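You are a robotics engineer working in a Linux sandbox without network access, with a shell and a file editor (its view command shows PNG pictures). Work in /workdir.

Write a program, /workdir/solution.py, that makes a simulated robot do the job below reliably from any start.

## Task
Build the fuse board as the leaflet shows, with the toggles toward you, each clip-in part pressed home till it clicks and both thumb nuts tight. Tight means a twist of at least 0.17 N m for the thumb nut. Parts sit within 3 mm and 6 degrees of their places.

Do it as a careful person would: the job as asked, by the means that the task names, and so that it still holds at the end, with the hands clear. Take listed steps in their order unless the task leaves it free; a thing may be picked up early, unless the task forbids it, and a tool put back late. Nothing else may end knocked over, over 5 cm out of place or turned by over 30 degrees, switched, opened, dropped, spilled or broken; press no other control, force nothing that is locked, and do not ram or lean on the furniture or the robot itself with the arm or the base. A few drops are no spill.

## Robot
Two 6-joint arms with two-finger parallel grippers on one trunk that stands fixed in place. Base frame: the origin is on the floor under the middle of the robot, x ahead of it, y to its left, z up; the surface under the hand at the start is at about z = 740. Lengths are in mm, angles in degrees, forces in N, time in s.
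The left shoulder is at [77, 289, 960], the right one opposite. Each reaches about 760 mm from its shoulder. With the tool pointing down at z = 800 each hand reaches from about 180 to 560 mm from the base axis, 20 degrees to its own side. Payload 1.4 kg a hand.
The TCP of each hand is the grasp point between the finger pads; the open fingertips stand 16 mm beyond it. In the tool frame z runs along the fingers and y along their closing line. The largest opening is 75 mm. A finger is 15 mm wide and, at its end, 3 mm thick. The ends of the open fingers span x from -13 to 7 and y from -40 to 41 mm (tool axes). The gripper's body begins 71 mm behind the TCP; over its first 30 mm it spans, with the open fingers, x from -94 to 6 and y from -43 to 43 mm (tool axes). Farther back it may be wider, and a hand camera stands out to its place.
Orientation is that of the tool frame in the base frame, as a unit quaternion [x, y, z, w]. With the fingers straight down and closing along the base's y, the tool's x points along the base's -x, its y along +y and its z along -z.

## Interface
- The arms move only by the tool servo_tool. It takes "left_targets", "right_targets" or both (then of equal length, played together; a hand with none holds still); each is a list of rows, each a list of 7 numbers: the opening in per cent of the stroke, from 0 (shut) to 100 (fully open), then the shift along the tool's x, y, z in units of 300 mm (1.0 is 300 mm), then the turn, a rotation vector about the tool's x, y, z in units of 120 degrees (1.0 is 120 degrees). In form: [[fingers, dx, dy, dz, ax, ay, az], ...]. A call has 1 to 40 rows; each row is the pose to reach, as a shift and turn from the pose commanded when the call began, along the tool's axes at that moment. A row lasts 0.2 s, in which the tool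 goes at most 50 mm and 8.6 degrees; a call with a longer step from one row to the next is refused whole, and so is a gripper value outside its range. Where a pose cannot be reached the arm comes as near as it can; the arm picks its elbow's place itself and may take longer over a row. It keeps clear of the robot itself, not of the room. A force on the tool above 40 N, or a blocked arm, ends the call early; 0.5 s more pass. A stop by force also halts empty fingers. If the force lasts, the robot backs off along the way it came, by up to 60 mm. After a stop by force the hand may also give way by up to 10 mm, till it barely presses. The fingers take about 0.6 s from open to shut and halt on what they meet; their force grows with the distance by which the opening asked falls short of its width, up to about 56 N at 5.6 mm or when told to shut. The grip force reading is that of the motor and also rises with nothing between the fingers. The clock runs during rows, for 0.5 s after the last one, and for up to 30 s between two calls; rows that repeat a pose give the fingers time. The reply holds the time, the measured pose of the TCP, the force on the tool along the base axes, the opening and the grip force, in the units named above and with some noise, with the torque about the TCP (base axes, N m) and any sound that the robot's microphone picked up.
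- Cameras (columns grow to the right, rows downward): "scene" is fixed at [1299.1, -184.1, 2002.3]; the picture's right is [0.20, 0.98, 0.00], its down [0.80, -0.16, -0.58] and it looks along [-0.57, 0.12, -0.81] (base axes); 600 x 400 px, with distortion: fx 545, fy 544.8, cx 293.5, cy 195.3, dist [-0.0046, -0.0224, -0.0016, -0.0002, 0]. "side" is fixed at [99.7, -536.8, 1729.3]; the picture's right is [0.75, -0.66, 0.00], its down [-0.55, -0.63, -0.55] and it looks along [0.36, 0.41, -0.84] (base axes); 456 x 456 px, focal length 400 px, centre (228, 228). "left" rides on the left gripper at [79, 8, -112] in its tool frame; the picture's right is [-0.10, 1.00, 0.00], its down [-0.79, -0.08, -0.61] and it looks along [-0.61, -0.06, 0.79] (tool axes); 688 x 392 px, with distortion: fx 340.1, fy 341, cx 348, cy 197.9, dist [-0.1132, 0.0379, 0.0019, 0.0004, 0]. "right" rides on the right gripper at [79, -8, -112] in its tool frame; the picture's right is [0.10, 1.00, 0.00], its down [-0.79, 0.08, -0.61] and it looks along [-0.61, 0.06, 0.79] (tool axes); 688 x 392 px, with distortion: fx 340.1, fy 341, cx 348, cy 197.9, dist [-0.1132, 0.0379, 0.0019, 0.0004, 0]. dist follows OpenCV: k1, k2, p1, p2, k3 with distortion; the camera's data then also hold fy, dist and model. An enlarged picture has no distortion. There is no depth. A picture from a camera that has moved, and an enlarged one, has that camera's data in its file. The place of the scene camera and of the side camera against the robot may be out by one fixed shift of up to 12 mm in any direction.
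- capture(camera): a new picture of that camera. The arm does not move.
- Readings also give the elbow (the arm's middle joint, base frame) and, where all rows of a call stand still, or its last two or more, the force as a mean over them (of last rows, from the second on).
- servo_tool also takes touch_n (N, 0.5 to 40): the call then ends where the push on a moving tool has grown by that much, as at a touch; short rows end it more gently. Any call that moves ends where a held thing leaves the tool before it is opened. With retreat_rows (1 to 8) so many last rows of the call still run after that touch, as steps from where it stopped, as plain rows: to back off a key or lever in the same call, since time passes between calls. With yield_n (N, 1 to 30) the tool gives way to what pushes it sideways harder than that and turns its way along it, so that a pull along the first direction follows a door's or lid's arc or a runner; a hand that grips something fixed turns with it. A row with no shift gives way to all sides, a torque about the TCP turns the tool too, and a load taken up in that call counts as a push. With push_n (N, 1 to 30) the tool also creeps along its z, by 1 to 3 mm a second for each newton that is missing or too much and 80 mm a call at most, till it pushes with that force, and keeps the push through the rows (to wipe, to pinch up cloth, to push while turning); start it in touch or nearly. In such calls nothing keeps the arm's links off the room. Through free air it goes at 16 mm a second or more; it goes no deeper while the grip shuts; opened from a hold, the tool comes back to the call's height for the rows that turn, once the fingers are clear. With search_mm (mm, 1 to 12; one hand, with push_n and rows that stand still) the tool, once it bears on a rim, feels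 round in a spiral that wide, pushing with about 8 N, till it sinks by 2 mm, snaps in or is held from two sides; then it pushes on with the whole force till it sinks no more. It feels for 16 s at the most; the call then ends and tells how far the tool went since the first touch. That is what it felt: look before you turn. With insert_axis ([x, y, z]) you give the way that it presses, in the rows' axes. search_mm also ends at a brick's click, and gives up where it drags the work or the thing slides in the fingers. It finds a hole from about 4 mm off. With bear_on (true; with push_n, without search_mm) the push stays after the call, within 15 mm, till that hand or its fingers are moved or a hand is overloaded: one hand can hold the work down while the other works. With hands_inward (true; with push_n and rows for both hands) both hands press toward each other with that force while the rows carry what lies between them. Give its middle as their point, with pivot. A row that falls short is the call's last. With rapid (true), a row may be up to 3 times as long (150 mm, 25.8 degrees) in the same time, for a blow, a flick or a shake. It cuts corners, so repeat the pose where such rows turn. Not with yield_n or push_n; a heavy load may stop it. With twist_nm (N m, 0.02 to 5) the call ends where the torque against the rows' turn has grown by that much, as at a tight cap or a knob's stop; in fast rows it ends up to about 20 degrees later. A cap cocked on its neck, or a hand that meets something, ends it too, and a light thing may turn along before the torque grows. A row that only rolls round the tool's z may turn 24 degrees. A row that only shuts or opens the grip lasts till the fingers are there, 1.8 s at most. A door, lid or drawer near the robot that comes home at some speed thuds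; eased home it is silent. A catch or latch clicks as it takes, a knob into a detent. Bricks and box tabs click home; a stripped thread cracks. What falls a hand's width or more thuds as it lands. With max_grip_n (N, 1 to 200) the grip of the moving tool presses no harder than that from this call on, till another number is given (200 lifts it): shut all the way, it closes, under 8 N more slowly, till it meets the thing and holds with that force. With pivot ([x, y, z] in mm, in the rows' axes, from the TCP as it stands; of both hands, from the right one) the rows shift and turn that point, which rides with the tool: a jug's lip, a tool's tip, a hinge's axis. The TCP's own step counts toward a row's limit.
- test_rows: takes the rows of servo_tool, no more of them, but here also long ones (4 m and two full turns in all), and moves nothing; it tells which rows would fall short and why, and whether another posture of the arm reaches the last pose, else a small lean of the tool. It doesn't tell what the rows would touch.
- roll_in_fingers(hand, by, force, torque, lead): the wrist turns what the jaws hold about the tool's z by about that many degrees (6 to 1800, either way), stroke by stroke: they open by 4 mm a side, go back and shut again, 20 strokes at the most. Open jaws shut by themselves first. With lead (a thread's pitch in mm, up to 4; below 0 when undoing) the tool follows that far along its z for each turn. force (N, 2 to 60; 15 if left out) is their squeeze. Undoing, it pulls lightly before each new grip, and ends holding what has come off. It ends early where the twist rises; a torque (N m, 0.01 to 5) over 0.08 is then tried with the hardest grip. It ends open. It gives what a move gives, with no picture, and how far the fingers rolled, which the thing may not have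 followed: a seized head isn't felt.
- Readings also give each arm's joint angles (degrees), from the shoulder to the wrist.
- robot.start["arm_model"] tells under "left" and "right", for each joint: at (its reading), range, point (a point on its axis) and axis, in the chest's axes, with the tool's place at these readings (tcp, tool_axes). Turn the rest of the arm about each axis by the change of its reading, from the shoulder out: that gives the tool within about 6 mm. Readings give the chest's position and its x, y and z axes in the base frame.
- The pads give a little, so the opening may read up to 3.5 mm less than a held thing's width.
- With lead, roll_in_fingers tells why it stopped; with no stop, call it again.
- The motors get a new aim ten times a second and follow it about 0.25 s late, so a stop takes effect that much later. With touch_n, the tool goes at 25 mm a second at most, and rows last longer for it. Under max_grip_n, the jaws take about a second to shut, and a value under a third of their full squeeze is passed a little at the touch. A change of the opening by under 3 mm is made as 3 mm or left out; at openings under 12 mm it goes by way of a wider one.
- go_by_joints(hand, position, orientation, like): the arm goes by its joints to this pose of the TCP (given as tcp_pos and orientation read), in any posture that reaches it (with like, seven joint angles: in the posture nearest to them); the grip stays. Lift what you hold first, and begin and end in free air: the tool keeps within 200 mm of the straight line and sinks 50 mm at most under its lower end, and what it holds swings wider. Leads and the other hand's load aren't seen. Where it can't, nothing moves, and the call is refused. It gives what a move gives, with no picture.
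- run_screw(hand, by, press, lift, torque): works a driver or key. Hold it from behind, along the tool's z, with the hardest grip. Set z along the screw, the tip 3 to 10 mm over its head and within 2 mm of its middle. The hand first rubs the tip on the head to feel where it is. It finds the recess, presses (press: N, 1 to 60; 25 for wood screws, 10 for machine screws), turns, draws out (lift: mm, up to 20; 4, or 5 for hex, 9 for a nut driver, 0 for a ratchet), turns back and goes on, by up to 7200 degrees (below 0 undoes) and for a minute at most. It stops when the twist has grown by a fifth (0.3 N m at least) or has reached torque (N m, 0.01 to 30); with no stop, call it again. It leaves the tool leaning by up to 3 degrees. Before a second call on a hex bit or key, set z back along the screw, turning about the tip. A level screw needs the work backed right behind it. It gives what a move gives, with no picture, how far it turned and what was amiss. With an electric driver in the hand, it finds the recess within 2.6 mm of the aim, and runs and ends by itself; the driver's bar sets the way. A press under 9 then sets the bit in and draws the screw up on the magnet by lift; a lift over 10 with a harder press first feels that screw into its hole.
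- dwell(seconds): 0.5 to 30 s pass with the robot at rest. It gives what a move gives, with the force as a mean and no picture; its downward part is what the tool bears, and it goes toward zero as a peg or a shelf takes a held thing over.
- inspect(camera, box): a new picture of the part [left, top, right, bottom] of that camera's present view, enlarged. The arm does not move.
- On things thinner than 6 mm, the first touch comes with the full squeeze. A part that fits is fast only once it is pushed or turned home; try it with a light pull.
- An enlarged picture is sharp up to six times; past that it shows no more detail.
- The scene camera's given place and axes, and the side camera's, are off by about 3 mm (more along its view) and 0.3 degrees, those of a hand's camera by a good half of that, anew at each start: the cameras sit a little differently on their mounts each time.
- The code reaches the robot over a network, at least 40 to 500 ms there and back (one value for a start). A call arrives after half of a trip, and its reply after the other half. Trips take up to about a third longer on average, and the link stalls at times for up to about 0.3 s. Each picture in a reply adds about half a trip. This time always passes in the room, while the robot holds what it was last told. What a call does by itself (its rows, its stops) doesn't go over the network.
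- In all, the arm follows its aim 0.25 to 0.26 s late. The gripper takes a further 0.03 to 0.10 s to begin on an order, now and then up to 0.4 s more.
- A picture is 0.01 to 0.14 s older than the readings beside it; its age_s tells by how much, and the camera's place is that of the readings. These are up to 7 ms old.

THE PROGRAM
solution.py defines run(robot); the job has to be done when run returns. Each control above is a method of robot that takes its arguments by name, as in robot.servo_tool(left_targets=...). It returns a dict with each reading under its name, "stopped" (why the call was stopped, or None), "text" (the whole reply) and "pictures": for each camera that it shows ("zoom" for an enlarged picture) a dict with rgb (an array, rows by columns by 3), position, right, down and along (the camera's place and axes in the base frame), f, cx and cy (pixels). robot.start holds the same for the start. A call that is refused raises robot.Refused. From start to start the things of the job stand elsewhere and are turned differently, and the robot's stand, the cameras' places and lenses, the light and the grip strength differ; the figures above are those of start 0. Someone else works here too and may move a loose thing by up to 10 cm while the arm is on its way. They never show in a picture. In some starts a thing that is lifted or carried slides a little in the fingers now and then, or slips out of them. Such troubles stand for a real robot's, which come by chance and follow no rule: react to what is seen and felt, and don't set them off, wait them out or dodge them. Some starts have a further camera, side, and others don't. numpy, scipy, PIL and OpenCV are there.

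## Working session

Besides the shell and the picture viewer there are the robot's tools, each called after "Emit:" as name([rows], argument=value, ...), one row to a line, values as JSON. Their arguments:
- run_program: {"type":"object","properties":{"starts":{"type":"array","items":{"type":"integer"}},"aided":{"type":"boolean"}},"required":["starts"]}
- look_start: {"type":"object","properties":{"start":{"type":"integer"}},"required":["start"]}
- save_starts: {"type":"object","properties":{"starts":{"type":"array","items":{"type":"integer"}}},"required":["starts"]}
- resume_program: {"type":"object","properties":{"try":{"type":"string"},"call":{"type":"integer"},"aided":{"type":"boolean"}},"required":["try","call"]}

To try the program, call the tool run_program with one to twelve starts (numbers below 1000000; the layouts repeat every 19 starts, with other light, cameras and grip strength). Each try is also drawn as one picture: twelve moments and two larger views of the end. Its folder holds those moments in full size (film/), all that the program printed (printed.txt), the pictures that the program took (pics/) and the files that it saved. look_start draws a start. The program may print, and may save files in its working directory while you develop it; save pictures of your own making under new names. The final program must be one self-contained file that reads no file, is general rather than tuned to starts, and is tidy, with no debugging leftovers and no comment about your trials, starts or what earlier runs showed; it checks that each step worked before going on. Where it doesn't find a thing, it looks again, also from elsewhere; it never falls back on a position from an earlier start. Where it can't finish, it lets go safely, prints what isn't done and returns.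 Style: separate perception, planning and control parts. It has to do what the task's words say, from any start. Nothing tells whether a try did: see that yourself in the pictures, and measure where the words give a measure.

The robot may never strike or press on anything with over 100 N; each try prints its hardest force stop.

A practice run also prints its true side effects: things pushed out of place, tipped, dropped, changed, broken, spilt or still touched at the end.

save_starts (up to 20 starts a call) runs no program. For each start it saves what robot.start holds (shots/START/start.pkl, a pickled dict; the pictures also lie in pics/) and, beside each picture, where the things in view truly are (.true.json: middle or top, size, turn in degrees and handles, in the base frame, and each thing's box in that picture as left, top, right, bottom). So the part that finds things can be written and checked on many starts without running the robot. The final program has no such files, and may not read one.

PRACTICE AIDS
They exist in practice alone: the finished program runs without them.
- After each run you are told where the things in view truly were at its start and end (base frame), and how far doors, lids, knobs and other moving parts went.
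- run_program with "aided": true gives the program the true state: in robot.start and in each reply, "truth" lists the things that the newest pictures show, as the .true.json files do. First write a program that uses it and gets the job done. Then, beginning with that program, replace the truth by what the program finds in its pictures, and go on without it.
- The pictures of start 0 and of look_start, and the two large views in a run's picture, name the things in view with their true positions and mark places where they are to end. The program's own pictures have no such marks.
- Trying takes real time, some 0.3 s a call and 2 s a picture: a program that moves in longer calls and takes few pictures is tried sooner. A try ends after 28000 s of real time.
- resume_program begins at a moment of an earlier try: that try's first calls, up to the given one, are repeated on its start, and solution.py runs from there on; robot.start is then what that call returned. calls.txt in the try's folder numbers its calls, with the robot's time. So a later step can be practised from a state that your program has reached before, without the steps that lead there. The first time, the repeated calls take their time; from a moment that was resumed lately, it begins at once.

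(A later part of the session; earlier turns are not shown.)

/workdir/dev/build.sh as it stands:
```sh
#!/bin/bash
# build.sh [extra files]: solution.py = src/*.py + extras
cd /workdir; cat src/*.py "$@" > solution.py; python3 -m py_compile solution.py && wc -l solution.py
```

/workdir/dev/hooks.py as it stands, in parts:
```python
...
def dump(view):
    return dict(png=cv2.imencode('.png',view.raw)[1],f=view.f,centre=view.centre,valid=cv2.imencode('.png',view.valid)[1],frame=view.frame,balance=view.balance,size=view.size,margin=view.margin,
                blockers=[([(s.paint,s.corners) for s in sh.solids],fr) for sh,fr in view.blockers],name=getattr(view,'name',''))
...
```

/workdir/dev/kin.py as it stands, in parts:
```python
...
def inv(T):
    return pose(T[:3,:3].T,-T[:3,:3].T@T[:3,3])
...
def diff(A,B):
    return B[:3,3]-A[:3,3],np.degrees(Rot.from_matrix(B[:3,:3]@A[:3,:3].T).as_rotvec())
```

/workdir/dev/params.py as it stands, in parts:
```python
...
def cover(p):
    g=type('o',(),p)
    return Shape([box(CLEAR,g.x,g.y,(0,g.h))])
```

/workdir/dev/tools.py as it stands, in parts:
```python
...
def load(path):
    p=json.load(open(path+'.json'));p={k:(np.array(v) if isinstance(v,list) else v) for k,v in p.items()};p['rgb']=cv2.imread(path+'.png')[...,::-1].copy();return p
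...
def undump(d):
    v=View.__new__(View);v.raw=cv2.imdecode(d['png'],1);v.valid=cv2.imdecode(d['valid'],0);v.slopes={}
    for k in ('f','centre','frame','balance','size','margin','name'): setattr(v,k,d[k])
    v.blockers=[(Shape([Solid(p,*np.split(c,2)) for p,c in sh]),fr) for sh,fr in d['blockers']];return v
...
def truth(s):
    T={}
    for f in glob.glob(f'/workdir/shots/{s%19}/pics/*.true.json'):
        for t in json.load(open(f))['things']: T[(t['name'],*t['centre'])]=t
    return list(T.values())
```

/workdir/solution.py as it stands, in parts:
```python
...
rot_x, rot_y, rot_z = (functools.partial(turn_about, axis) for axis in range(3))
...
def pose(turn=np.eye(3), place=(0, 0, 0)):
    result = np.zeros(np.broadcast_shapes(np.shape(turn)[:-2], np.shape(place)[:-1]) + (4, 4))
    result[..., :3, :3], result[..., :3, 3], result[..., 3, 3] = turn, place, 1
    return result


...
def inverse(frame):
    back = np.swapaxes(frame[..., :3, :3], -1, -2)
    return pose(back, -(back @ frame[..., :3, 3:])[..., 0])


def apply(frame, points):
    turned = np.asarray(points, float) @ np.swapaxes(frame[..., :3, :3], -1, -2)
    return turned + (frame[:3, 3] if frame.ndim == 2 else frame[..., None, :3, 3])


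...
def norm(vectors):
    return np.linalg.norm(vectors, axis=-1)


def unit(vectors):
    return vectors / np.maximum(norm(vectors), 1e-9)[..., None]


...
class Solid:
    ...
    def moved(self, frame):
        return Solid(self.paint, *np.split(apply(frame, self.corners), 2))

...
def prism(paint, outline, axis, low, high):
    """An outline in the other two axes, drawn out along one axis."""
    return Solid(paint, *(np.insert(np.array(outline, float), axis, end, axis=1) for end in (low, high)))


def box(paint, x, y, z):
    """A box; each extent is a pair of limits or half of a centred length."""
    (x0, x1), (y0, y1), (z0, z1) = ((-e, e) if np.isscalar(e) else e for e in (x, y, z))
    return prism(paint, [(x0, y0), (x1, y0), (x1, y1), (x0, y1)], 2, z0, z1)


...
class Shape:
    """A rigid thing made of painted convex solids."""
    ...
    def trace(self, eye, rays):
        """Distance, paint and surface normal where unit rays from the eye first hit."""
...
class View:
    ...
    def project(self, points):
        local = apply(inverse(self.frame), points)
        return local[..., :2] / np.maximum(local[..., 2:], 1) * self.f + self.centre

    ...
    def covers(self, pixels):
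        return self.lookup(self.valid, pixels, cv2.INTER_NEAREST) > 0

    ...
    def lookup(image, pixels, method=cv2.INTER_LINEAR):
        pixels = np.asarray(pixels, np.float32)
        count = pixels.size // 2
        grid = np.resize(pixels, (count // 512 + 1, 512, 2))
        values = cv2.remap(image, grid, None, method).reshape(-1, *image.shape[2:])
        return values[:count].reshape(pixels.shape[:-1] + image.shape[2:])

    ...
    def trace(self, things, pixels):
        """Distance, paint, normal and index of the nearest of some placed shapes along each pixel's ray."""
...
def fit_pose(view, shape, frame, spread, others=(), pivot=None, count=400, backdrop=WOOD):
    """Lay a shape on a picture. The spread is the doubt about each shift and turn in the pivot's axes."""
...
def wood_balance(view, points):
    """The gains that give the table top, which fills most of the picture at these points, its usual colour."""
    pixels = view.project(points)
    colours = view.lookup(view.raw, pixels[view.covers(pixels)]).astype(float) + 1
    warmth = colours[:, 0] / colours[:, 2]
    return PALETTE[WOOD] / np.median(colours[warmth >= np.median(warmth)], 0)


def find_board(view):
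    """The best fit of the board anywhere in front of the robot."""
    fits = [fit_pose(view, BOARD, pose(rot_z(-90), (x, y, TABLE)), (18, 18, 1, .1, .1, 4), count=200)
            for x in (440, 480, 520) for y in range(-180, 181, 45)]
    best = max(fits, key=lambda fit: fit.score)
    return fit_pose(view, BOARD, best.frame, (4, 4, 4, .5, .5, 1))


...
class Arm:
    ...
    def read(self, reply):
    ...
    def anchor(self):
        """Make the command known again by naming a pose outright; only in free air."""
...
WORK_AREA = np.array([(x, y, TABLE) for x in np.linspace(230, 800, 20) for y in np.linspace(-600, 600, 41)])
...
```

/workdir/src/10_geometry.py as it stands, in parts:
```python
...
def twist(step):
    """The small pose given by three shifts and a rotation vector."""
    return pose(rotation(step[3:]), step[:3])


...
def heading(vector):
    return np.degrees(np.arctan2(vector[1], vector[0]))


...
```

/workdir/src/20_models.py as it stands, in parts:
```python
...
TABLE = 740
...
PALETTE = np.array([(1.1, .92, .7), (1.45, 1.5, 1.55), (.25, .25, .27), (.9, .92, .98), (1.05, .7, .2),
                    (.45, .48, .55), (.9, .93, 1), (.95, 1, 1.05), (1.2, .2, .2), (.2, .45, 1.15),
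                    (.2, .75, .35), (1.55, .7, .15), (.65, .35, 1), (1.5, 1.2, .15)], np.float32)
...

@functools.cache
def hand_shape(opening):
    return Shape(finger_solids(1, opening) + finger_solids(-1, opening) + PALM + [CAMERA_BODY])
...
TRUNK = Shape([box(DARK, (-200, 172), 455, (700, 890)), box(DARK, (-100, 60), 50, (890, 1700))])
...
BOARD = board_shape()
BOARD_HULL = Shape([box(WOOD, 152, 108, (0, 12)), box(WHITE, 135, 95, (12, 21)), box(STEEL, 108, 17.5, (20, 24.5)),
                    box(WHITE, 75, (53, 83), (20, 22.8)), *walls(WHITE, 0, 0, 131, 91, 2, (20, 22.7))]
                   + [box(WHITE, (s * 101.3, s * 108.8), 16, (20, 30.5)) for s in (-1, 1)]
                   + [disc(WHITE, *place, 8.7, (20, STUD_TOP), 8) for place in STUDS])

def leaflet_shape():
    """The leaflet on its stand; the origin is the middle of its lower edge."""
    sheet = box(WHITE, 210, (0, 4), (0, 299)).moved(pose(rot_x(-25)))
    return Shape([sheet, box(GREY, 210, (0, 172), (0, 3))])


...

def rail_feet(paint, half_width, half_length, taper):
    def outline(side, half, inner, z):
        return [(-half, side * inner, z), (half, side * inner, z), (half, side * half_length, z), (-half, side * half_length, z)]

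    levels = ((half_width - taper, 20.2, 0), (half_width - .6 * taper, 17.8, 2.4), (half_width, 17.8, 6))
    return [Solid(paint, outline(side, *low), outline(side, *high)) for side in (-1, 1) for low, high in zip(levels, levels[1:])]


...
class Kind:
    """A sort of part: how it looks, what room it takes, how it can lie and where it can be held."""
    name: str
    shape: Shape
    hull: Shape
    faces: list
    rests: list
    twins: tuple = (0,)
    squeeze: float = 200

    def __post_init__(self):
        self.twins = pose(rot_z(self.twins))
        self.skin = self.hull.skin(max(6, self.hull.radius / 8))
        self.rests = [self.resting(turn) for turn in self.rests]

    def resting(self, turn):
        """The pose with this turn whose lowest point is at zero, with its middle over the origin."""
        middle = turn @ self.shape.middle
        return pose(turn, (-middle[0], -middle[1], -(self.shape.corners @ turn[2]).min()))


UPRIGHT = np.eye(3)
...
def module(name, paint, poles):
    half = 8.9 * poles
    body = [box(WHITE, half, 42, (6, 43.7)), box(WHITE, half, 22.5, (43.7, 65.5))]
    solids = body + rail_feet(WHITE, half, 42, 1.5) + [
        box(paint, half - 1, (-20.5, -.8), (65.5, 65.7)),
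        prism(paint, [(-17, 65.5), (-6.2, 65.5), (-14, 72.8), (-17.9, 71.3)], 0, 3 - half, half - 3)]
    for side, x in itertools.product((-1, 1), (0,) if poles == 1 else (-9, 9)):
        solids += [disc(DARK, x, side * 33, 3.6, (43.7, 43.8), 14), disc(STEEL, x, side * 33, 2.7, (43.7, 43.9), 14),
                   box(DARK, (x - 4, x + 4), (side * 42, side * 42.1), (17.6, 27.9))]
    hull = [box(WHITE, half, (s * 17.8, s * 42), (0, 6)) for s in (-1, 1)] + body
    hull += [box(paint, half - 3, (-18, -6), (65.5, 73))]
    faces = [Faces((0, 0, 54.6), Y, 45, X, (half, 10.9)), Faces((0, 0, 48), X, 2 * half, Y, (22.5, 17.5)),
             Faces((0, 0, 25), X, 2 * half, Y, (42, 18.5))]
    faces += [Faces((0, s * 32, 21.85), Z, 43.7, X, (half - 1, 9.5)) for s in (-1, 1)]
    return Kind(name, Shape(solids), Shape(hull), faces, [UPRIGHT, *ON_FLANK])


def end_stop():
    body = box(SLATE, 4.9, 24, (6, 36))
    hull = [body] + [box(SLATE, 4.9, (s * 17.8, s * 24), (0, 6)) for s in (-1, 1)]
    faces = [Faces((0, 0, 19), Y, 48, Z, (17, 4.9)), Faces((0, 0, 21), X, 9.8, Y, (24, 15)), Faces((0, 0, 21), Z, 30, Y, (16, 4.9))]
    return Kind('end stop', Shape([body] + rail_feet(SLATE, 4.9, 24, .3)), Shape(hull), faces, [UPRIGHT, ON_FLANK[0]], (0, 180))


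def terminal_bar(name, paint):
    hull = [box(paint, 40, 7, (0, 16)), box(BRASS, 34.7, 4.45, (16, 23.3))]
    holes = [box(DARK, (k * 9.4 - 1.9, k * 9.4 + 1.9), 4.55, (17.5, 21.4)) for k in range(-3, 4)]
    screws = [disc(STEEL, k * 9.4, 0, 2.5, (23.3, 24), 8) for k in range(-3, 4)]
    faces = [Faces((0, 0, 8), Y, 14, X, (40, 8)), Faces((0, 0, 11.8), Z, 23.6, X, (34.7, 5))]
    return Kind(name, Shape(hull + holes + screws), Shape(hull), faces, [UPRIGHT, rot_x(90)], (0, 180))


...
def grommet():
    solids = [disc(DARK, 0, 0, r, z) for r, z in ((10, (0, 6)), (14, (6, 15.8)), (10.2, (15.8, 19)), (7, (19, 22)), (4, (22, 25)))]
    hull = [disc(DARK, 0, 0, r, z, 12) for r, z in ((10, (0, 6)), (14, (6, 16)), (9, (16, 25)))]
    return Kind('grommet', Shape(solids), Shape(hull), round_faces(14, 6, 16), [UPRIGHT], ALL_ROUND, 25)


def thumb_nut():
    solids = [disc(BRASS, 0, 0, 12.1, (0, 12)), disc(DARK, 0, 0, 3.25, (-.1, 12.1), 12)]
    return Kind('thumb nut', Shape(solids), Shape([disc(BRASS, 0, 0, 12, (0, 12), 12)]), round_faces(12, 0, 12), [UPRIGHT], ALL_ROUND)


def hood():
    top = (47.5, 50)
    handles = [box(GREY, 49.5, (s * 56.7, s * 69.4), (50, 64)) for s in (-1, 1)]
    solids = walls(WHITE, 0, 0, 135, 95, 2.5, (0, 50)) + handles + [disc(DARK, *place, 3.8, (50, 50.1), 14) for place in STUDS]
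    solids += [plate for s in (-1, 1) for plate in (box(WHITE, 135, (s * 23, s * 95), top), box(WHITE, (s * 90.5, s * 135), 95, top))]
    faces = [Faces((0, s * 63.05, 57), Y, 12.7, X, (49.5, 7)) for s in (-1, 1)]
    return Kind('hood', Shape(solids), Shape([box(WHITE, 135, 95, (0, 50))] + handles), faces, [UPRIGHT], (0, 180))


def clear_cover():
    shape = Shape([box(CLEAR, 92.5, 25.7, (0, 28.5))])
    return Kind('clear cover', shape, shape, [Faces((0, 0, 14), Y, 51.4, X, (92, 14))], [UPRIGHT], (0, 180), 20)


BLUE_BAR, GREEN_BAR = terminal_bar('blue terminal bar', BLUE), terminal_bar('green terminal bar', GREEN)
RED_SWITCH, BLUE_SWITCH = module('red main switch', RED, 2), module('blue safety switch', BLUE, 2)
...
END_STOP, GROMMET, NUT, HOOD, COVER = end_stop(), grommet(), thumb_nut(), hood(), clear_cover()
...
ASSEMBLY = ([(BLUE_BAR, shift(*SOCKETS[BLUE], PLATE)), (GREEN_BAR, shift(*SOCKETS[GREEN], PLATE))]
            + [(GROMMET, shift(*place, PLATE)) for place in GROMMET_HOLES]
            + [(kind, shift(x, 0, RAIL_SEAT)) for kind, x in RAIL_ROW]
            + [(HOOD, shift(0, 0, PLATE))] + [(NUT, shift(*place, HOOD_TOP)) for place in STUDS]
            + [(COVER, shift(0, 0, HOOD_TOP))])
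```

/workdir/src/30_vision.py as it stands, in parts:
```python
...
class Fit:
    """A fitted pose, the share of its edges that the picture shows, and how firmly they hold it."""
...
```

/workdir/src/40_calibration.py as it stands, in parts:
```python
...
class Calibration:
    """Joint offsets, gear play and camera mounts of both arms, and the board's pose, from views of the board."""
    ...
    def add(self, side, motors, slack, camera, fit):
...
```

View /workdir/dev/a.png

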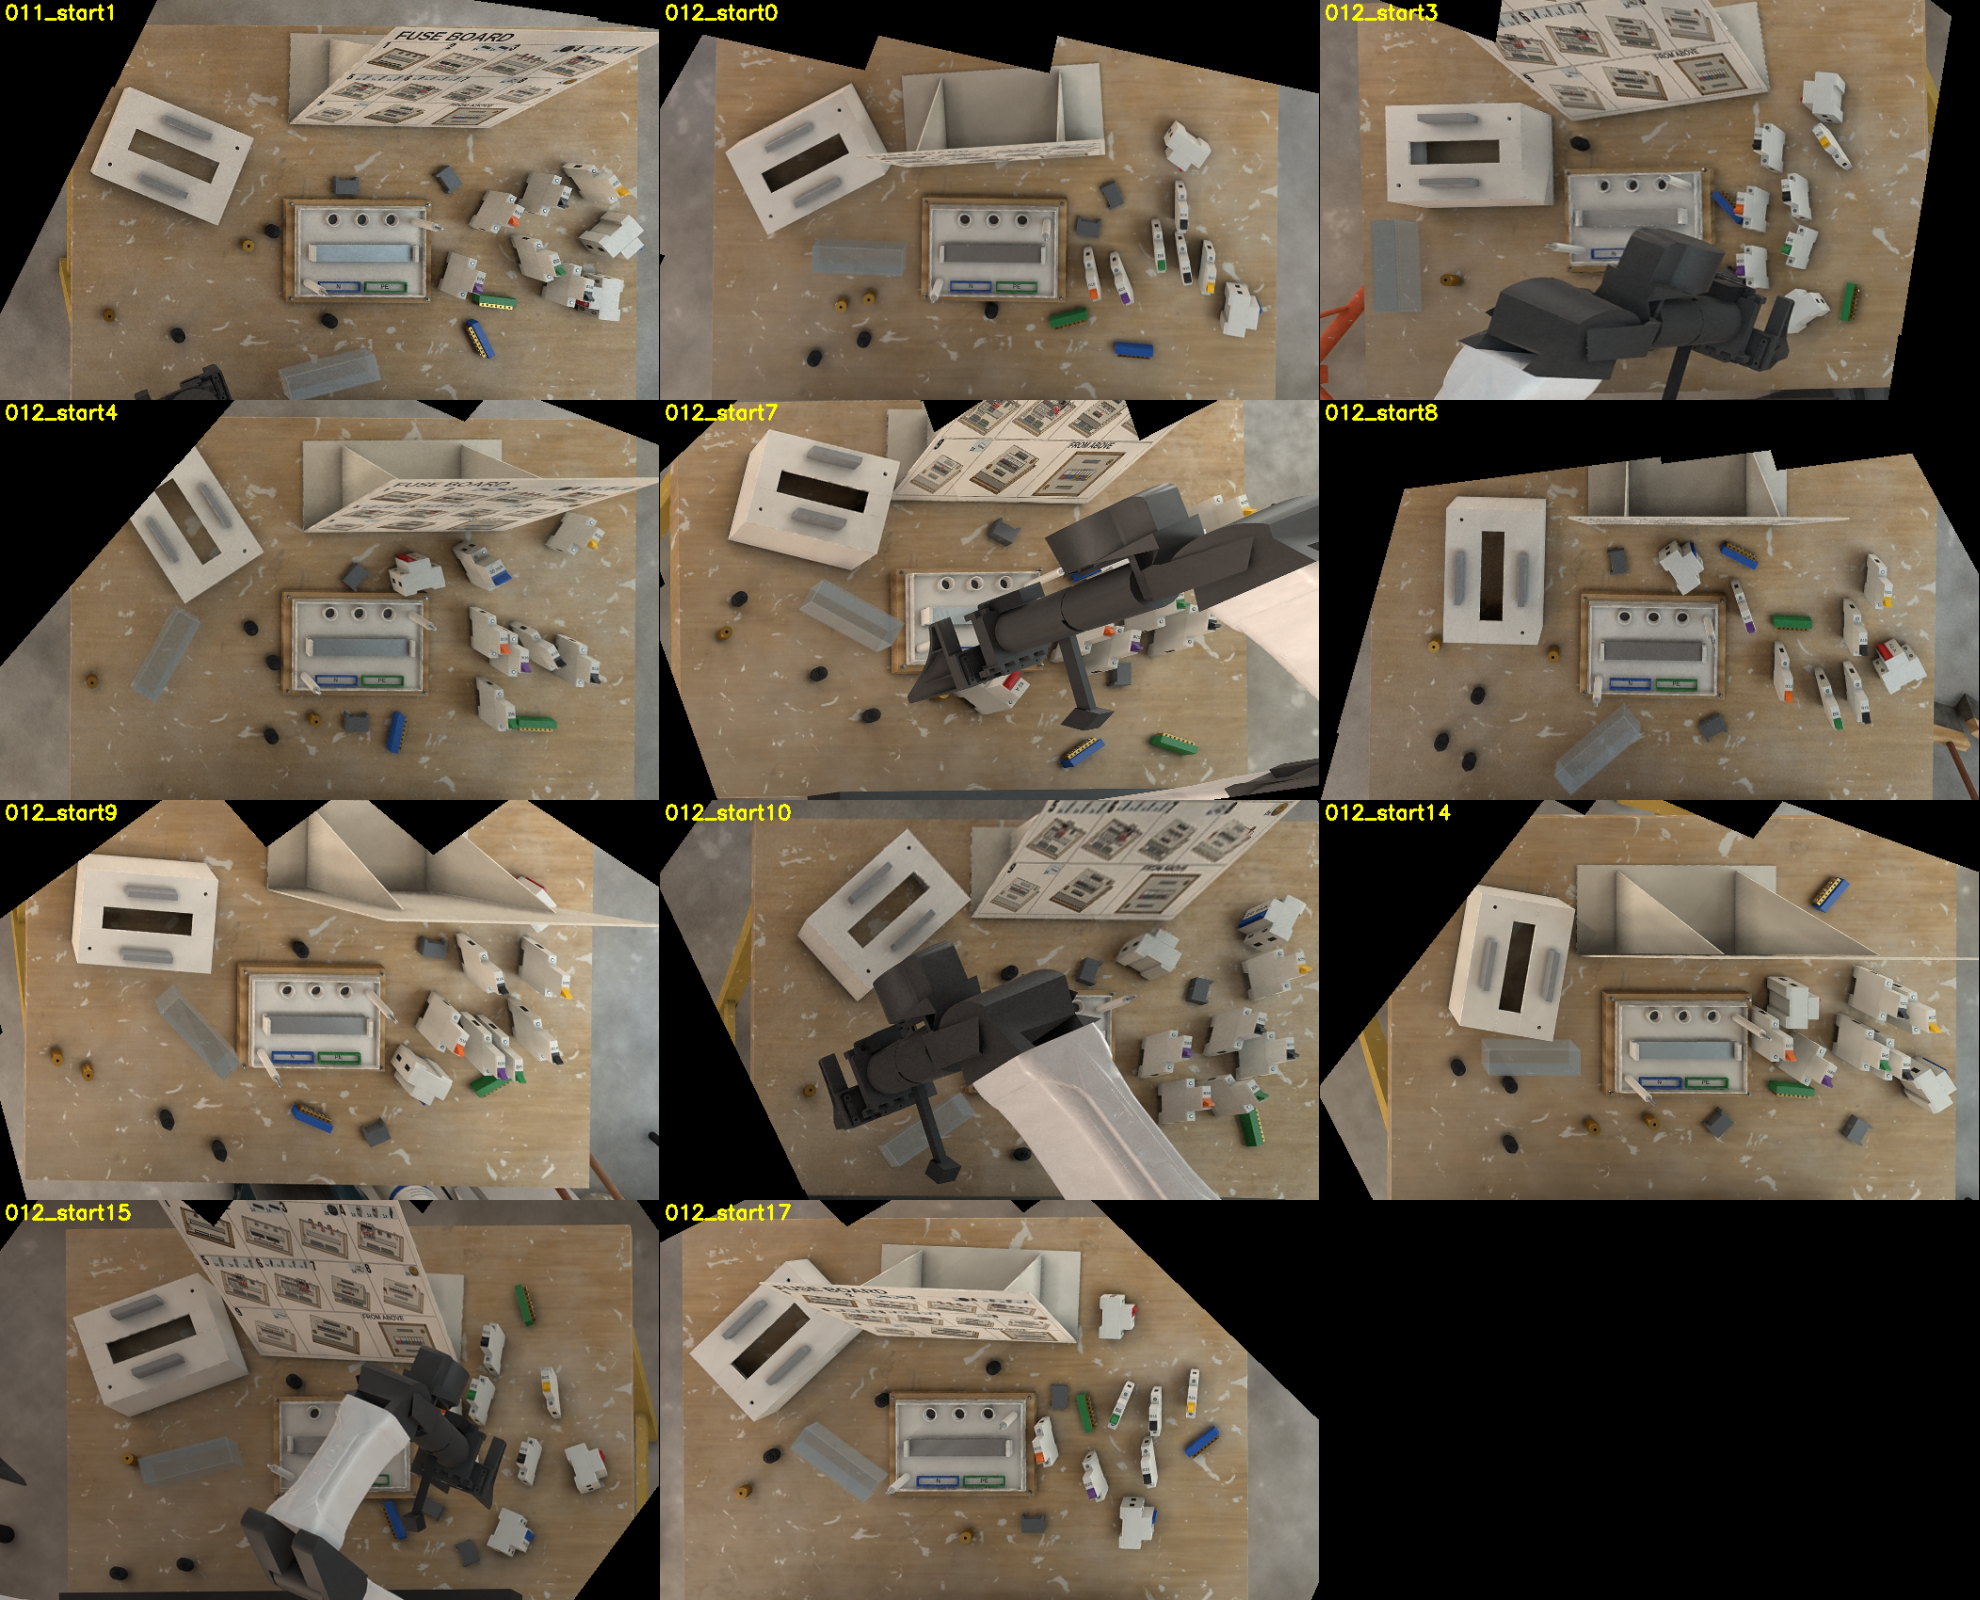

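```bash
cd /workdir
cat > src/50_survey.py <<'E'


# ======================================================================================
# Perception: finding things by their colours in many pictures at once
# ======================================================================================

LEVELS = 40
UNSEEN = LEVELS ** 3


def colour_features(rgb):
    """Brightness, redness and blueness of balanced colours."""
    logs = np.log(rgb + .06)
    return np.stack([logs.mean(-1), logs[..., 0] - logs[..., 1], logs[..., 2] - logs[..., 1]], -1)


@functools.cache
def agreements():
    """For each paint and each quantised colour, how well they agree compared with the best paint."""
    colours = colour_features(((np.indices((LEVELS,) * 3).reshape(3, -1).T + .5) / 24) ** 2)
    misses = np.array([np.sum(((colours - mean) / spread) ** 2, 1) for mean, spread in zip(PAINT_MEANS, PAINT_SPREADS)])
    likelihoods = (1 + misses / 6) ** -4.5 / np.prod(PAINT_SPREADS, 1)[:, None] ** .5
    likelihoods[WOOD] *= 3
    return np.c_[np.sqrt(likelihoods / likelihoods.max(0)), np.zeros(len(misses))].astype(np.float32)


def wood_balance(view, points):
    """The gains that give the table top, which fills most of the picture at these points, its usual colour."""
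    pixels = view.project(points)
    colours = view.lookup(view.raw, pixels[view.covers(pixels)]).astype(float) + 1
    warmth = colours[:, 0] / colours[:, 2]
    return PALETTE[WOOD] / np.median(colours[warmth >= np.median(warmth)], 0)


class Swatch:
    """A view's quantised colours, without the places that known things cover."""

    def __init__(self, view, known=()):
        levels = np.minimum(np.sqrt(cv2.GaussianBlur(view.raw, (0, 0), .7) * view.balance.astype(np.float32)) * 24, LEVELS - 1)
        self.view, self.codes = view, levels.astype(np.uint16) @ np.array([LEVELS ** 2, LEVELS, 1], np.uint16)
        self.codes[view.valid == 0] = UNSEEN
        self.hide([*view.blockers, *known])

    def hide(self, things):
        for shape, frame in things:
            for solid in shape.solids:
                corners = apply(frame, solid.corners)
                if apply(inverse(self.view.frame), corners)[:, 2].min() > 15:
                    outline = cv2.convexHull(np.round(self.view.project(corners)).astype(np.int32))
                    cv2.fillConvexPoly(self.codes, outline, UNSEEN)

    def at(self, points):
        pixels = np.clip(self.view.project(points) + .5, 0, np.array(self.codes.shape[::-1]) - 1).astype(int)
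        return self.codes[pixels[..., 1], pixels[..., 0]]


class Template:
    """Painted points on a kind of part as it lies, and on the table round it."""

    def __init__(self, kind, rest):
        self.kind, self.rest = kind, rest
        random, shape = np.random.default_rng(0), kind.shape
        hits = []
        for yaw in range(0, 360, 45):
            eye = apply(inverse(rest), rot_z(yaw) @ [700, 0, 900])
            rays = unit(random.uniform(shape.low, shape.high, (1200, 3)) - eye)
            distance, paint, normal = shape.trace(eye, rays)
            hit = np.isfinite(distance)
            hits.append(np.c_[apply(rest, eye + distance[hit, None] * rays[hit]), normal[hit] @ rest[:3, :3].T, paint[hit]])
        hits = random.permutation(np.vstack(hits))
        self.paints = [paint for paint in np.unique(hits[:, 6]).astype(int) if paint == kind.key or np.mean(hits[:, 6] == paint) > .12]
        groups = [hits[hits[:, 6] == paint][:24 if paint == kind.key and len(self.paints) > 1 else 48] for paint in self.paints]
        self.anchor = hits[(hits[:, 6] == kind.key), :3].mean(0)
        self.blur = np.clip(hits[hits[:, 6] == kind.key, :2].std(0).min(), 4, 40)
        corners = apply(rest, shape.corners)
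        outward = rot_z(np.arange(0, 360, 360 / 40)) @ X
        outline = cv2.convexHull(corners[:, :2].astype(np.float32))[:, 0]
        rim = np.vstack([np.linspace(a, b, int(norm(b - a)) + 1) for a, b in zip(outline, np.roll(outline, -1, 0))])
        rim = rim[np.linspace(0, len(rim) - 1, 41).astype(int)]
        outward = np.c_[unit(np.diff(rim, axis=0))[:, ::-1] * [1, -1], np.zeros(40)]
        gap = 6 + shape.radius / 15
        groups.append(np.c_[np.c_[rim[:-1], np.zeros(40)] + gap * outward, unit(outward * corners[:, 2].max() + gap * Z), np.full(40, WOOD)])
        self.points, self.normals, paints = np.split(np.vstack(groups), (3, 6), 1)
        self.point_paints = paints[:, 0].astype(int)
        self.groups = np.repeat(np.eye(len(groups)), [len(group) for group in groups], 0)

    def scores(self, swatches, places):
        """How well each place (x, y and yaw) suits the pictures, from zero to one."""
        frames = table_poses(places)
        points, normals = apply(frames, self.points), self.normals @ np.swapaxes(frames[:, :3, :3], 1, 2)
        agreed, seen = np.zeros((2, *points.shape[:2]))
        for swatch in swatches:
            near = np.nonzero(swatch.view.covers(swatch.view.project(frames[:, :3, 3])) | (self.kind.shape.radius > 80))[0]
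            codes = swatch.at(points[near])
            sight = unit(swatch.view.frame[:3, 3] - frames[near, :3, 3])
            weights = np.maximum(np.einsum('hnc,hc->hn', normals[near], sight), 0) * (codes != UNSEEN)
            agreed[near] += weights * agreements()[self.point_paints, codes]
            seen[near] += weights
        shares = (agreed @ self.groups + .3) / (seen @ self.groups + 1.5)
        return np.exp(np.log(shares).mean(1))

    def seeds(self, swatches, area, count):
        """The spots of an area where the part's telling paint shows most at its height."""
        step = self.blur / 1.5
        grid = np.stack(np.meshgrid(*(np.arange(low, high, step) for low, high in area), TABLE + self.anchor[2], indexing='ij'), -1)[:, :, 0]
        codes = np.array([swatch.at(grid) for swatch in swatches])
        share = agreements()[self.kind.key, codes].sum(0) / ((codes != UNSEEN).sum(0) + .5 + len(swatches) / 20)
        share = cv2.GaussianBlur(share, (0, 0), 1.2)
        peaks = share == cv2.dilate(share, np.ones((5, 5)))
        return grid[peaks][np.argsort(-share[peaks])[:count], :2]

    def search(self, swatches, area):
        """The best places for the part in an area, with their scores."""
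        yaws = np.arange(0, 360 / len(self.kind.twins), 15)
        seeds = self.seeds(swatches, area, 16)
        offsets = (rot_z(yaws) @ self.anchor)[:, :2]
        places = np.dstack([seeds[:, None] - offsets, np.tile(yaws, (len(seeds), 1))])
        scores = self.scores(swatches, places.reshape(-1, 3)).reshape(places.shape[:2])
        turns = np.argsort(-scores, 1)[:, :2]
        best = np.argsort(-scores.max(1))[:4, None]
        places = places[best, turns[best[:, 0]]].reshape(-1, 3)
        random = np.random.default_rng(0)
        spread = np.array([3 + self.kind.shape.radius / 8] * 2 + [10])
        for shrink in .7 ** np.arange(6):
            trials = places[:, None] + random.normal(size=(len(places), 24, 3)) * spread * shrink * (np.arange(24) > 0)[:, None]
            scores = self.scores(swatches, trials.reshape(-1, 3)).reshape(trials.shape[:2])
            places = trials[np.arange(len(places)), scores.argmax(1)]
        return list(zip(scores.max(1), table_poses(places) @ self.rest))


def table_poses(places):
    return pose(rot_z(places[:, 2]), np.c_[places[:, :2], np.full(len(places), TABLE)])


@functools.cache
def templates_of(kind):
    return [Template(kind, rest) for rest in kind.rests]


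def find_board(view):
    """The best fit of the board anywhere in front of the robot."""
    fits = [fit_pose(view, BOARD, pose(rot_z(-90), (x, y, TABLE)), (18, 18, 1, .1, .1, 4), count=200)
            for x in range(440, 570, 40) for y in range(-180, 181, 45)]
    best = max(fits, key=lambda fit: fit.score)
    return fit_pose(view, BOARD, best.frame, (4, 4, 4, .5, .5, 1))
E
python3 - <<'E'
p='/workdir/src/20_models.py';s=open(p).read()
s=s.replace('''    name: str
    shape: Shape''','''    name: str
    key: int
    shape: Shape''')
s=s.replace("return Kind(name, Shape(solids)","return Kind(name, paint, Shape(solids)").replace("Kind('end stop', ","Kind('end stop', SLATE, ").replace("return Kind(name, Shape(hull +","return Kind(name, paint, Shape(hull +")
s=s.replace("Kind('grommet', ","Kind('grommet', DARK, ").replace("Kind('thumb nut', ","Kind('thumb nut', BRASS, ").replace("Kind('hood', ","Kind('hood', WHITE, ").replace("Kind('clear cover', ","Kind('clear cover', CLEAR, ")
s=s.replace("A sort of part: how it looks,","A sort of part: its telling paint, how it looks,")
a=s.index("def leaflet_shape");b=s.index("def rail_feet")
s=s[:a]+s[b:]
s=s.replace("BLUE_BAR, GREEN_BAR =",'''def leaflet():
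    """The leaflet on its stand; the origin is the middle of its lower edge."""
    shape = Shape([box(WHITE, 210, (0, 4), (0, 299)).moved(pose(rot_x(-25))), box(WHITE, 210, (0, 172), (0, 3))])
    hull = Shape([prism(WHITE, [(-6, 0), (122, 278), (135, 278), (178, 0)], 0, -216, 216)])
    return Kind('leaflet', WHITE, shape, hull, [], [UPRIGHT])


LEAFLET = leaflet()
BLUE_BAR, GREEN_BAR =''')
open(p,'w').write(s)
p='/workdir/src/50_survey.py';s=open(p).read()
s=s.replace("        outward = rot_z(np.arange(0, 360, 360 / 40)) @ X\n","")
s=s.replace("@functools.cache\ndef agreements","PAINT_MEANS = colour_features(PALETTE)\nPAINT_SPREADS = np.array([(.3, .06, .08)] * 14)\nPAINT_SPREADS[8:] = PAINT_SPREADS[BRASS] = (.4, .22, .25)\n\n\n@functools.cache\ndef agreements")
open(p,'w').write(s)
E
cat >> dev/tools.py <<'E'
DATA={1:'011_start1',**{s:'012_start%d'%s for s in (0,3,4,7,8,9,10,14,15,17)}}
def survey_data(s):
    L=pickle.load(open(f'/workdir/runs/{DATA[s]}/log.pkl','rb'))
    return [undump(e[1]) for e in L if e[0]=='survey'],[e for e in L if e[0]=='board'][0][1]
KINDS=list(dict.fromkeys(k for k,_ in ASSEMBLY));COUNT={k:sum(a is k for a,_ in ASSEMBLY) for k in KINDS}
def true_of(s,kind):
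    w=kind.name.split();return [t for t in truth(s) if w[0] in t['name'] and w[-1] in t['name']]
E
cat > /tmp/t.py <<'E'
exec(open('/workdir/dev/tools.py').read())
for s in (0,3,9):
  V,B=survey_data(s);out=[]
  for v in V:
    sw=Swatch(v,[(BOARD_HULL,B),(TRUNK,np.eye(4))]);P=WORK_AREA[sw.at(WORK_AREA)!=UNSEEN]
    w=apply(B,[(x,y,17) for x in range(-100,100,10) for y in (-45,-35,35,45)]);w=w[Swatch(v).at(w)!=UNSEEN]
    bal=wood_balance(v,P) if len(P)>10 else v.balance
    wh=np.median(v.lookup(v.raw,v.project(w)),0)*bal if len(w)>20 else np.zeros(3)
    out.append('%s %d %s %s'%(v.name[:2],len(P),(PALETTE[0]/bal).round().astype(int),wh.round(2)))
  print(s,' | '.join(out[::2]))
E
python3 /tmp/t.py
```

```text
0 sc 194 [100  94  81] [0. 0. 0.] | sc 196 [98 91 81] [0. 0. 0.] | sc 238 [95 88 75] [1.46 1.42 1.37] | si 176 [110 102  86] [1.15 1.11 1.04] | si 265 [93 86 74] [0. 0. 0.] | si 199 [88 80 67] [1.46 1.42 1.35] | le 273 [99 89 75] [1.43 1.36 1.27] | le 391 [97 87 72] [1.37 1.33 1.27] | le 164 [86 77 66] [0. 0. 0.] | ri 269 [109  98  82] [1.3  1.23 1.16] | ri 400 [94 83 70] [1.49 1.47 1.38] | ri 163 [103  92  76] [0. 0. 0.]
3 sc 318 [89 76 59] [1.4  1.37 1.31] | sc 132 [90 78 63] [0. 0. 0.] | sc 183 [84 70 53] [1.51 1.49 1.48] | si 253 [85 76 61] [0. 0. 0.] | si 286 [81 70 56] [1.51 1.51 1.42] | si 257 [80 69 53] [1.57 1.56 1.53] | le 263 [108  97  79] [1.3  1.24 1.17] | le 400 [101  91  72] [1.45 1.4  1.34] | le 165 [92 82 66] [0. 0. 0.] | ri 267 [87 78 63] [0. 0. 0.] | ri 169 [100  91  77] [0. 0. 0.]
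9 sc 252 [102  96  80] [0. 0. 0.] | sc 267 [88 79 65] [0. 0. 0.] | sc 307 [88 78 64] [1.5  1.47 1.39] | si 97 [88 78 63] [0. 0. 0.] | si 348 [97 86 71] [0. 0. 0.] | si 137 [97 86 69] [0. 0. 0.] | le 258 [85 80 68] [1.37 1.31 1.24] | le 162 [87 81 70] [0. 0. 0.] | ri 272 [107  98  84] [0. 0. 0.] | ri 397 [99 91 76] [1.5  1.46 1.39] | ri 170 [108 102  88] [0. 0. 0.]
```

```bash
cd /workdir; cat > dev/det.py <<'E'
exec(open('/workdir/dev/tools.py').read())
AREA=((190,850),(-620,620))
def swatches(V,B,extra=()):
    S=[]
    for v in V:
        known=[(BOARD_HULL,B),(TRUNK,np.eye(4)),*extra]
        P=WORK_AREA[Swatch(v,known).at(WORK_AREA)!=UNSEEN]
        if len(P)>30: v.balance=wood_balance(v,P)
        S.append(Swatch(v,known))
    return S
def best(kind,S,area=AREA,n=None):
    c=sorted([r for t in templates_of(kind) for r in t.search(S,area)],key=lambda r:-r[0]);out=[]
    for sc,T in c:
        if all(norm(apply(T,kind.shape.middle)-apply(U,kind.shape.middle))>kind.shape.radius*.5+8 for _,U in out): out.append((sc,T))
    return out[:n]
if __name__=='__main__':
  OUT={}
  for s in map(int,sys.argv[1:]):
    V,B=survey_data(s);t=time.time();S=swatches(V,B)
    sc,LF=best(LEAFLET,S,((650,950),(-200,200)))[0];print(s,'leaflet %.2f'%sc,LF[:3,3]-B[:3,3],round(heading(LF[:3,0])),end=' ');found=[(LEAFLET,LF)]
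    for w in S: w.hide([(LEAFLET.shape,LF)])
    for k in [HOOD]+[k for k in KINDS if k is not HOOD]:
        r=best(k,S,n=COUNT[k]+1);tr=true_of(s,k);txt=[]
        for i,(sc,T) in enumerate(r):
            m=apply(T,k.shape.middle);e=min([norm(m-t['centre']) for t in tr]) if tr else -1
            txt.append('%d'%(sc*100)+(('(%d%s)'%(e,'!!!'*int(e>12)) if tr else '') if i<COUNT[k] else ''))
            if i<COUNT[k] and e<12: found.append((k,T))
        if k is HOOD:
            for w in S: w.hide([(HOOD.hull,r[0][1])])
        print(k.name[:2]+k.name.split()[-1][:2],'/'.join(txt),end=' ')
    print('%.0fs'%(time.time()-t));pickle.dump([(k.name,T) for k,T in found],open(f'/tmp/found{s}.pkl','wb'))
E
python3 dev/det.py 0 1 3
```

```text
0 leaflet 0.81 [267.45 150.27   2.52] -145 hoho 92(21!!!)/86 blba 44(16!!!)/38 grba 69(12!!!)/28 grgr 94(10)/93(10)/93(11)/46 enst 72(20!!!)/70(21!!!)/61 resw 82(22!!!)/47 blsw 75(22!!!)/44 grbr 84(19!!!)/56 orbr 78(18!!!)/58 blbr 77(18!!!)/72(20!!!)/63 pubr 82(18!!!)/55 yebr 69(17!!!)/54 thnu 94/93/52 clco 87/86 6s
1 leaflet 0.82 [ 324.17 -198.04    2.17] -61 hoho 90(1149!!!)/84 blba 62(26!!!)/44 grba 70(12!!!)/25 grgr 96(13!!!)/94(14!!!)/87(14!!!)/54 enst 72(20!!!)/70(19!!!)/66 resw 79(22!!!)/41 blsw 76(20!!!)/46 grbr 84(17!!!)/63 orbr 71(18!!!)/53 blbr 72(22!!!)/71(19!!!)/65 pubr 84(17!!!)/61 yebr 54(25!!!)/51 thnu 93/93/58 clco 93/78 6s
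3 leaflet 0.89 [246.23 -85.7    2.08] -83 hoho 91(1058!!!)/89 blba 60(13!!!)/45 grba 82(11)/23 grgr 94(10)/93(11)/83(19!!!)/59 enst 77(10)/75(11)/62 resw 77(21!!!)/44 blsw 84(12!!!)/66 grbr 89(12!!!)/66 orbr 76(12!!!)/54 blbr 74(14!!!)/68(17!!!)/67 pubr 90(10)/57 yebr 65(15!!!)/51 thnu 97/88/54 clco 89/85 6s
```

```bash
cd /workdir; cat > /tmp/t.py <<'E'
exec(open('/workdir/dev/tools.py').read())
for s in (0,3,1):
    L=pickle.load(open(f'/workdir/runs/{DATA[s]}/log.pkl','rb'))
    S=[e for e in L if e[0]=='sight'];B=[e for e in L if e[0]=='board'][0]
    C=Calibration(B[1]@inverse(twist(B[2][-6:])))
    for e in S: C.add(e[1],e[2],e[3],e[4],Fit(e[5],e[7],e[6],0))
    m=C.misses(C.values);sl=np.array([(C.misses(C.values+n)-m).ravel() for n in np.diag(C.SPREAD*.01)])*100
    sd=np.sqrt(np.diag(np.linalg.inv(sl@sl.T+np.eye(len(sl)))))*C.SPREAD
    print(s,'rms',m.std(0),'\n',C.values[:6],sd[:6],C.values[12:18],'\n',C.values[18:24],sd[18:24],C.values[30:36],'\n',C.values[-6:],sd[-6:])
    print(np.sqrt(np.diag(np.linalg.inv(S[0][6]))),np.array([e[2] for e in S]).round().astype(int).tolist())
E
python3 /tmp/t.py; cat dev/ana6c.py | head -40
```

```text
0 rms [0.74 0.76 0.57 0.39 1.05 0.43] 
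 [ 1.54  0.15  0.45  0.34  0.96 -0.06] [0.23 0.37 0.41 0.26 0.08 0.26] [-1.86  1.88 -0.93 -0.12  0.17  0.2 ] 
 [-1.15  0.08  1.27  1.65  0.56 -0.55] [0.25 0.29 0.35 0.26 0.07 0.24] [-0.49 -0.24  2.54  0.09 -0.31 -0.23] 
 [ 5.06 -5.52 -0.83 -0.14 -0.04 -1.  ] [2.17 1.58 0.87 0.09 0.08 0.25]
[0.21 0.35 0.42 0.15 0.13 0.09] [[37, 3, 103, 50, 90, 1], [24, 12, 119, 16, 72, -25], [50, 9, 118, 21, 108, 30], [-4, 11, 96, 64, 53, -76], [49, 8, 96, 55, 102, 32], [3, 12, 102, 51, 55, -66], [37, 3, 104, 49, 91, 1], [25, 10, 120, 16, 71, -25], [50, 6, 120, 20, 108, 29], [-4, 9, 98, 63, 54, -77], [-7, 14, 115, 41, 42, -79], [69, 14, 98, 52, 124, 70]]
3 rms [0.68 0.4  0.38 0.57 0.5  0.31] 
 [-2.07  1.09 -0.46  3.76 -0.46  1.21] [0.29 0.38 0.43 0.27 0.13 0.27] [ 1.73  0.49  1.46 -0.19  0.05 -0.03] 
 [ 1.92 -0.6   0.37 -1.87  0.71  1.31] [0.28 0.4  0.44 0.26 0.13 0.27] [ 0.51  0.42 -1.97 -0.1   0.03  0.01] 
 [ -1.27 -12.3   -0.39  -0.01   0.04   1.61] [2.62 1.76 0.88 0.09 0.09 0.26]
[0.21 0.36 0.43 0.16 0.15 0.09] [[32, 12, 93, 51, 91, 1], [50, 7, 115, 23, 111, 30], [17, 9, 135, -9, 64, -27], [19, 5, 118, 22, 71, -31], [46, 14, 89, 53, 103, 29], [17, 9, 134, -10, 64, -27], [35, 11, 96, 50, 91, 1], [18, 10, 115, 26, 70, -30], [52, 4, 113, 35, 112, 33], [12, 5, 136, 1, 61, -31], [51, 7, 80, 76, 104, 36], [16, 14, 130, -4, 64, -27]]
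1 rms [0.38 0.35 0.53 0.58 0.58 0.45] 
 [-0.37  0.45  0.27  3.02 -1.64 -0.91] [0.25 0.34 0.41 0.27 0.09 0.27] [ 1.29  0.04 -0.22 -0.1   0.36  0.23] 
 [-0.14  1.05 -0.23  4.24  1.15 -0.74] [0.25 0.35 0.34 0.2  0.08 0.25] [-1.5  -0.22 -0.15  0.05 -0.19 -0.09] 
 [ -0.03 -10.5   -0.48  -0.15  -0.    -0.44] [2.17 1.54 0.87 0.09 0.09 0.24]
[0.24 0.35 0.45 0.16 0.14 0.09] [[41, 10, 96, 50, 90, 1], [26, 4, 118, 23, 72, -29], [55, 13, 114, 18, 111, 30], [58, 6, 116, 24, 112, 32], [30, 10, 93, 52, 79, -27], [-3, 14, 86, 72, 55, -81], [33, 8, 109, 39, 91, 2], [3, 8, 112, 39, 55, -63], [43, 11, 123, 9, 107, 27], [61, 11, 108, 41, 122, 66], [18, 10, 141, -19, 65, -22], [9, 10, 92, 60, 68, -59]]
exec(open('/workdir/dev/tools.py').read())
import kin
OUT=pickle.load(open('/workdir/dev/ana6.pkl','rb'))
AX=[2,1,1,1,0,2]
def grav(h,q):
    F=kin.frames(h,q)
    ms=[(1,(0,0,132),1.3),(2,(-60,0,120),1.),(3,(0,0,40),.45),(4,(0,0,20),.35),(5,(10,0,50),.8)]
    tau=np.zeros(6)
    for j in range(6):
        ax=F[j][:3,AX[j]]*(1 if j in(1,2,3) else -kin.SIDE[h])
        for l,c,m in ms:
            if l>=j: tau[j]+=ax@np.cross((apply(F[l],c)-F[j][:3,3])/1000,[0,0,-9.81*m])
    return tau
def fit(s,mode,show=False):
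    T0,rows,_,_=OUT[s];rows=[r for r in rows if r['sc']>.42 and r['q'][0]>-5]
    L=pickle.load(open(f'/workdir/runs/006_start{s}/log.pkl','rb'))
    for r in rows:
        r['g']=grav(r['h'],r['q']);r['mount']=inverse(r['tcp'])@r['cam'];r['rel']=inverse(r['cam'])@r['T']
        e=[e for e in L if e[0]=='go' and e[1]==r['h'] and np.allclose(kin.joints(e[3],r['h']),r['q'])][0]
        r['lag']=kin.ik(r['h'],e[2])-r['q']
    sig=np.r_[[3]*6,[2,2,2,.25,.25,.25],np.array([.3,.3,.3,1,1,1])*mode[0],np.array([.3]*6)*mode[1],np.array([.3]*6)*mode[2]]+1e-6
    n=len(sig)
    def one(r,p,b):
        q=r['q']+p[:6]+p[12:18]*r['g']+p[18:24]*np.clip(r['lag']/[.25,1,1,1,1,.7],-1,1)+p[24:30]*np.tanh(r['g']/.03)
        return untwist(inverse(T0@twist(b))@kin.fk(r['h'],q)@r['mount']@twist(p[6:12])@r['rel'])
    x=np.zeros(2*n+6);W=np.tile(1/np.array([.4,.4,.5,.12,.12,.06]),len(rows));P=np.r_[np.ones(2*n),1/np.array([10,10,10,.3,.3,.5])**2]
    for it in range(4):
        J=np.zeros((len(rows),6,len(x)));R=[]
        for i,r in enumerate(rows):
            k=0 if r['h']=='left' else n;p=x[k:k+n]*sig;r0=one(r,p,x[-6:]);R.append(r0)
            for j in range(n):
                if sig[j]>1e-5: J[i,:,k+j]=(one(r,p+np.eye(n)[j]*sig*.01,x[-6:])-r0)/.01
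            for j in range(6): J[i,:,2*n+j]=(one(r,p,x[-6:]+np.eye(6)[j]*.01)-r0)/.01
        R=np.array(R);Jw=J.reshape(-1,len(x))*W[:,None];rw=R.ravel()*W
        x=x-np.linalg.solve(Jw.T@Jw+np.diag(P),Jw.T@rw+P*x)
    print(s,mode,'rms',R.std(0),'board',(T0@twist(x[-6:]))[:3,3])
    for k in (0,1):
        p=x[k*n:k*n+n]*sig;print('     off',p[:6],'mount',p[6:12],*[p[12+6*i:18+6*i] for i in range(3) if mode[i]])
for s in OUT:
    for mode in ((0,1,0),(1,1,0),(1,1,1)): fit(s,mode)
```

```bash
cd /workdir; cat > dev/trueboard.py <<'E'
exec(open('/workdir/dev/det.py').read().split("if __name__")[0])
from scipy.optimize import least_squares
OUT={}
for s in DATA:
    V,B=survey_data(s);S=swatches([v for v in V if v.name in('scene','side')],B);A=[];T=[]
    for k in KINDS:
        tr=true_of(s,k)
        if not tr or k is HOOD: continue
        for sc,F in best(k,S,n=COUNT[k]):
            m=apply(F,k.shape.middle);t=min(tr,key=lambda t:norm(m-t['centre']))
            if norm(m-t['centre'])>35: continue
            ms=[]
            for w in S:
                v=w.view
                if w.at(m)==UNSEEN or not v.covers(v.project(m)): continue
                f=fit_pose(v,k.shape,F,(3,3,.1,.1,.1,4),count=150)
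                if f.score>.45: ms.append(apply(f.frame,k.shape.middle))
            if ms: A.append(np.median(ms,0));T.append(t['centre'])
    A=np.array(A);T=np.array(T)
    G=lambda p:pose(rot_z(p[2]),(*p[:2],0))
    o=least_squares(lambda p:(apply(G(p),A)-T)[:,:2].ravel(),np.zeros(3),loss='soft_l1');Bt=G(o.x)@B
    OUT[s]=pose(rot_z(heading(Bt[:3,0])),(*Bt[:2,3],740));print(s,len(A),'med res %.1f'%np.median(abs(o.fun)),Bt[:2,3],'%.2f'%heading(Bt[:3,0]),'calib',B[:2,3],'%.2f'%heading(B[:3,0]),flush=True)
pickle.dump(OUT,open('/workdir/dev/trueboard.pkl','wb'))
E
python3 dev/trueboard.py
```

```text
1 7 med res 0.2 [485.15 -50.23] -90.13 calib [470.87 -53.23] -90.39
0 8 med res 0.4 [484.97   0.74] -90.07 calib [476.41 -10.11] -90.78
3 12 med res 0.2 [534.93   0.32] -89.78 calib [532.39  13.82] -88.43
4 8 med res 0.5 [484.6  -50.52] -89.96 calib [487.51 -49.68] -90.40
7 6 med res 0.2 [535.48  48.64] -89.89 calib [529.1   56.93] -89.23
8 13 med res 0.6 [483.42   0.76] -90.04 calib [485.98  -5.93] -90.91
9 8 med res 0.6 [535.29  49.67] -89.98 calib [545.85  44.59] -90.75
10 10 med res 0.4 [486.07 -99.47] -90.06 calib [ 484.85 -102.17] -90.33
14 6 med res 0.8 [484.57 -50.65] -89.91 calib [487.98 -51.48] -90.17
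15 14 med res 0.4 [485.09 -49.17] -89.89 calib [470.98 -41.7 ] -89.36
17 12 med res 0.5 [484.46  51.19] -89.98 calib [485.98  53.84] -89.78
```

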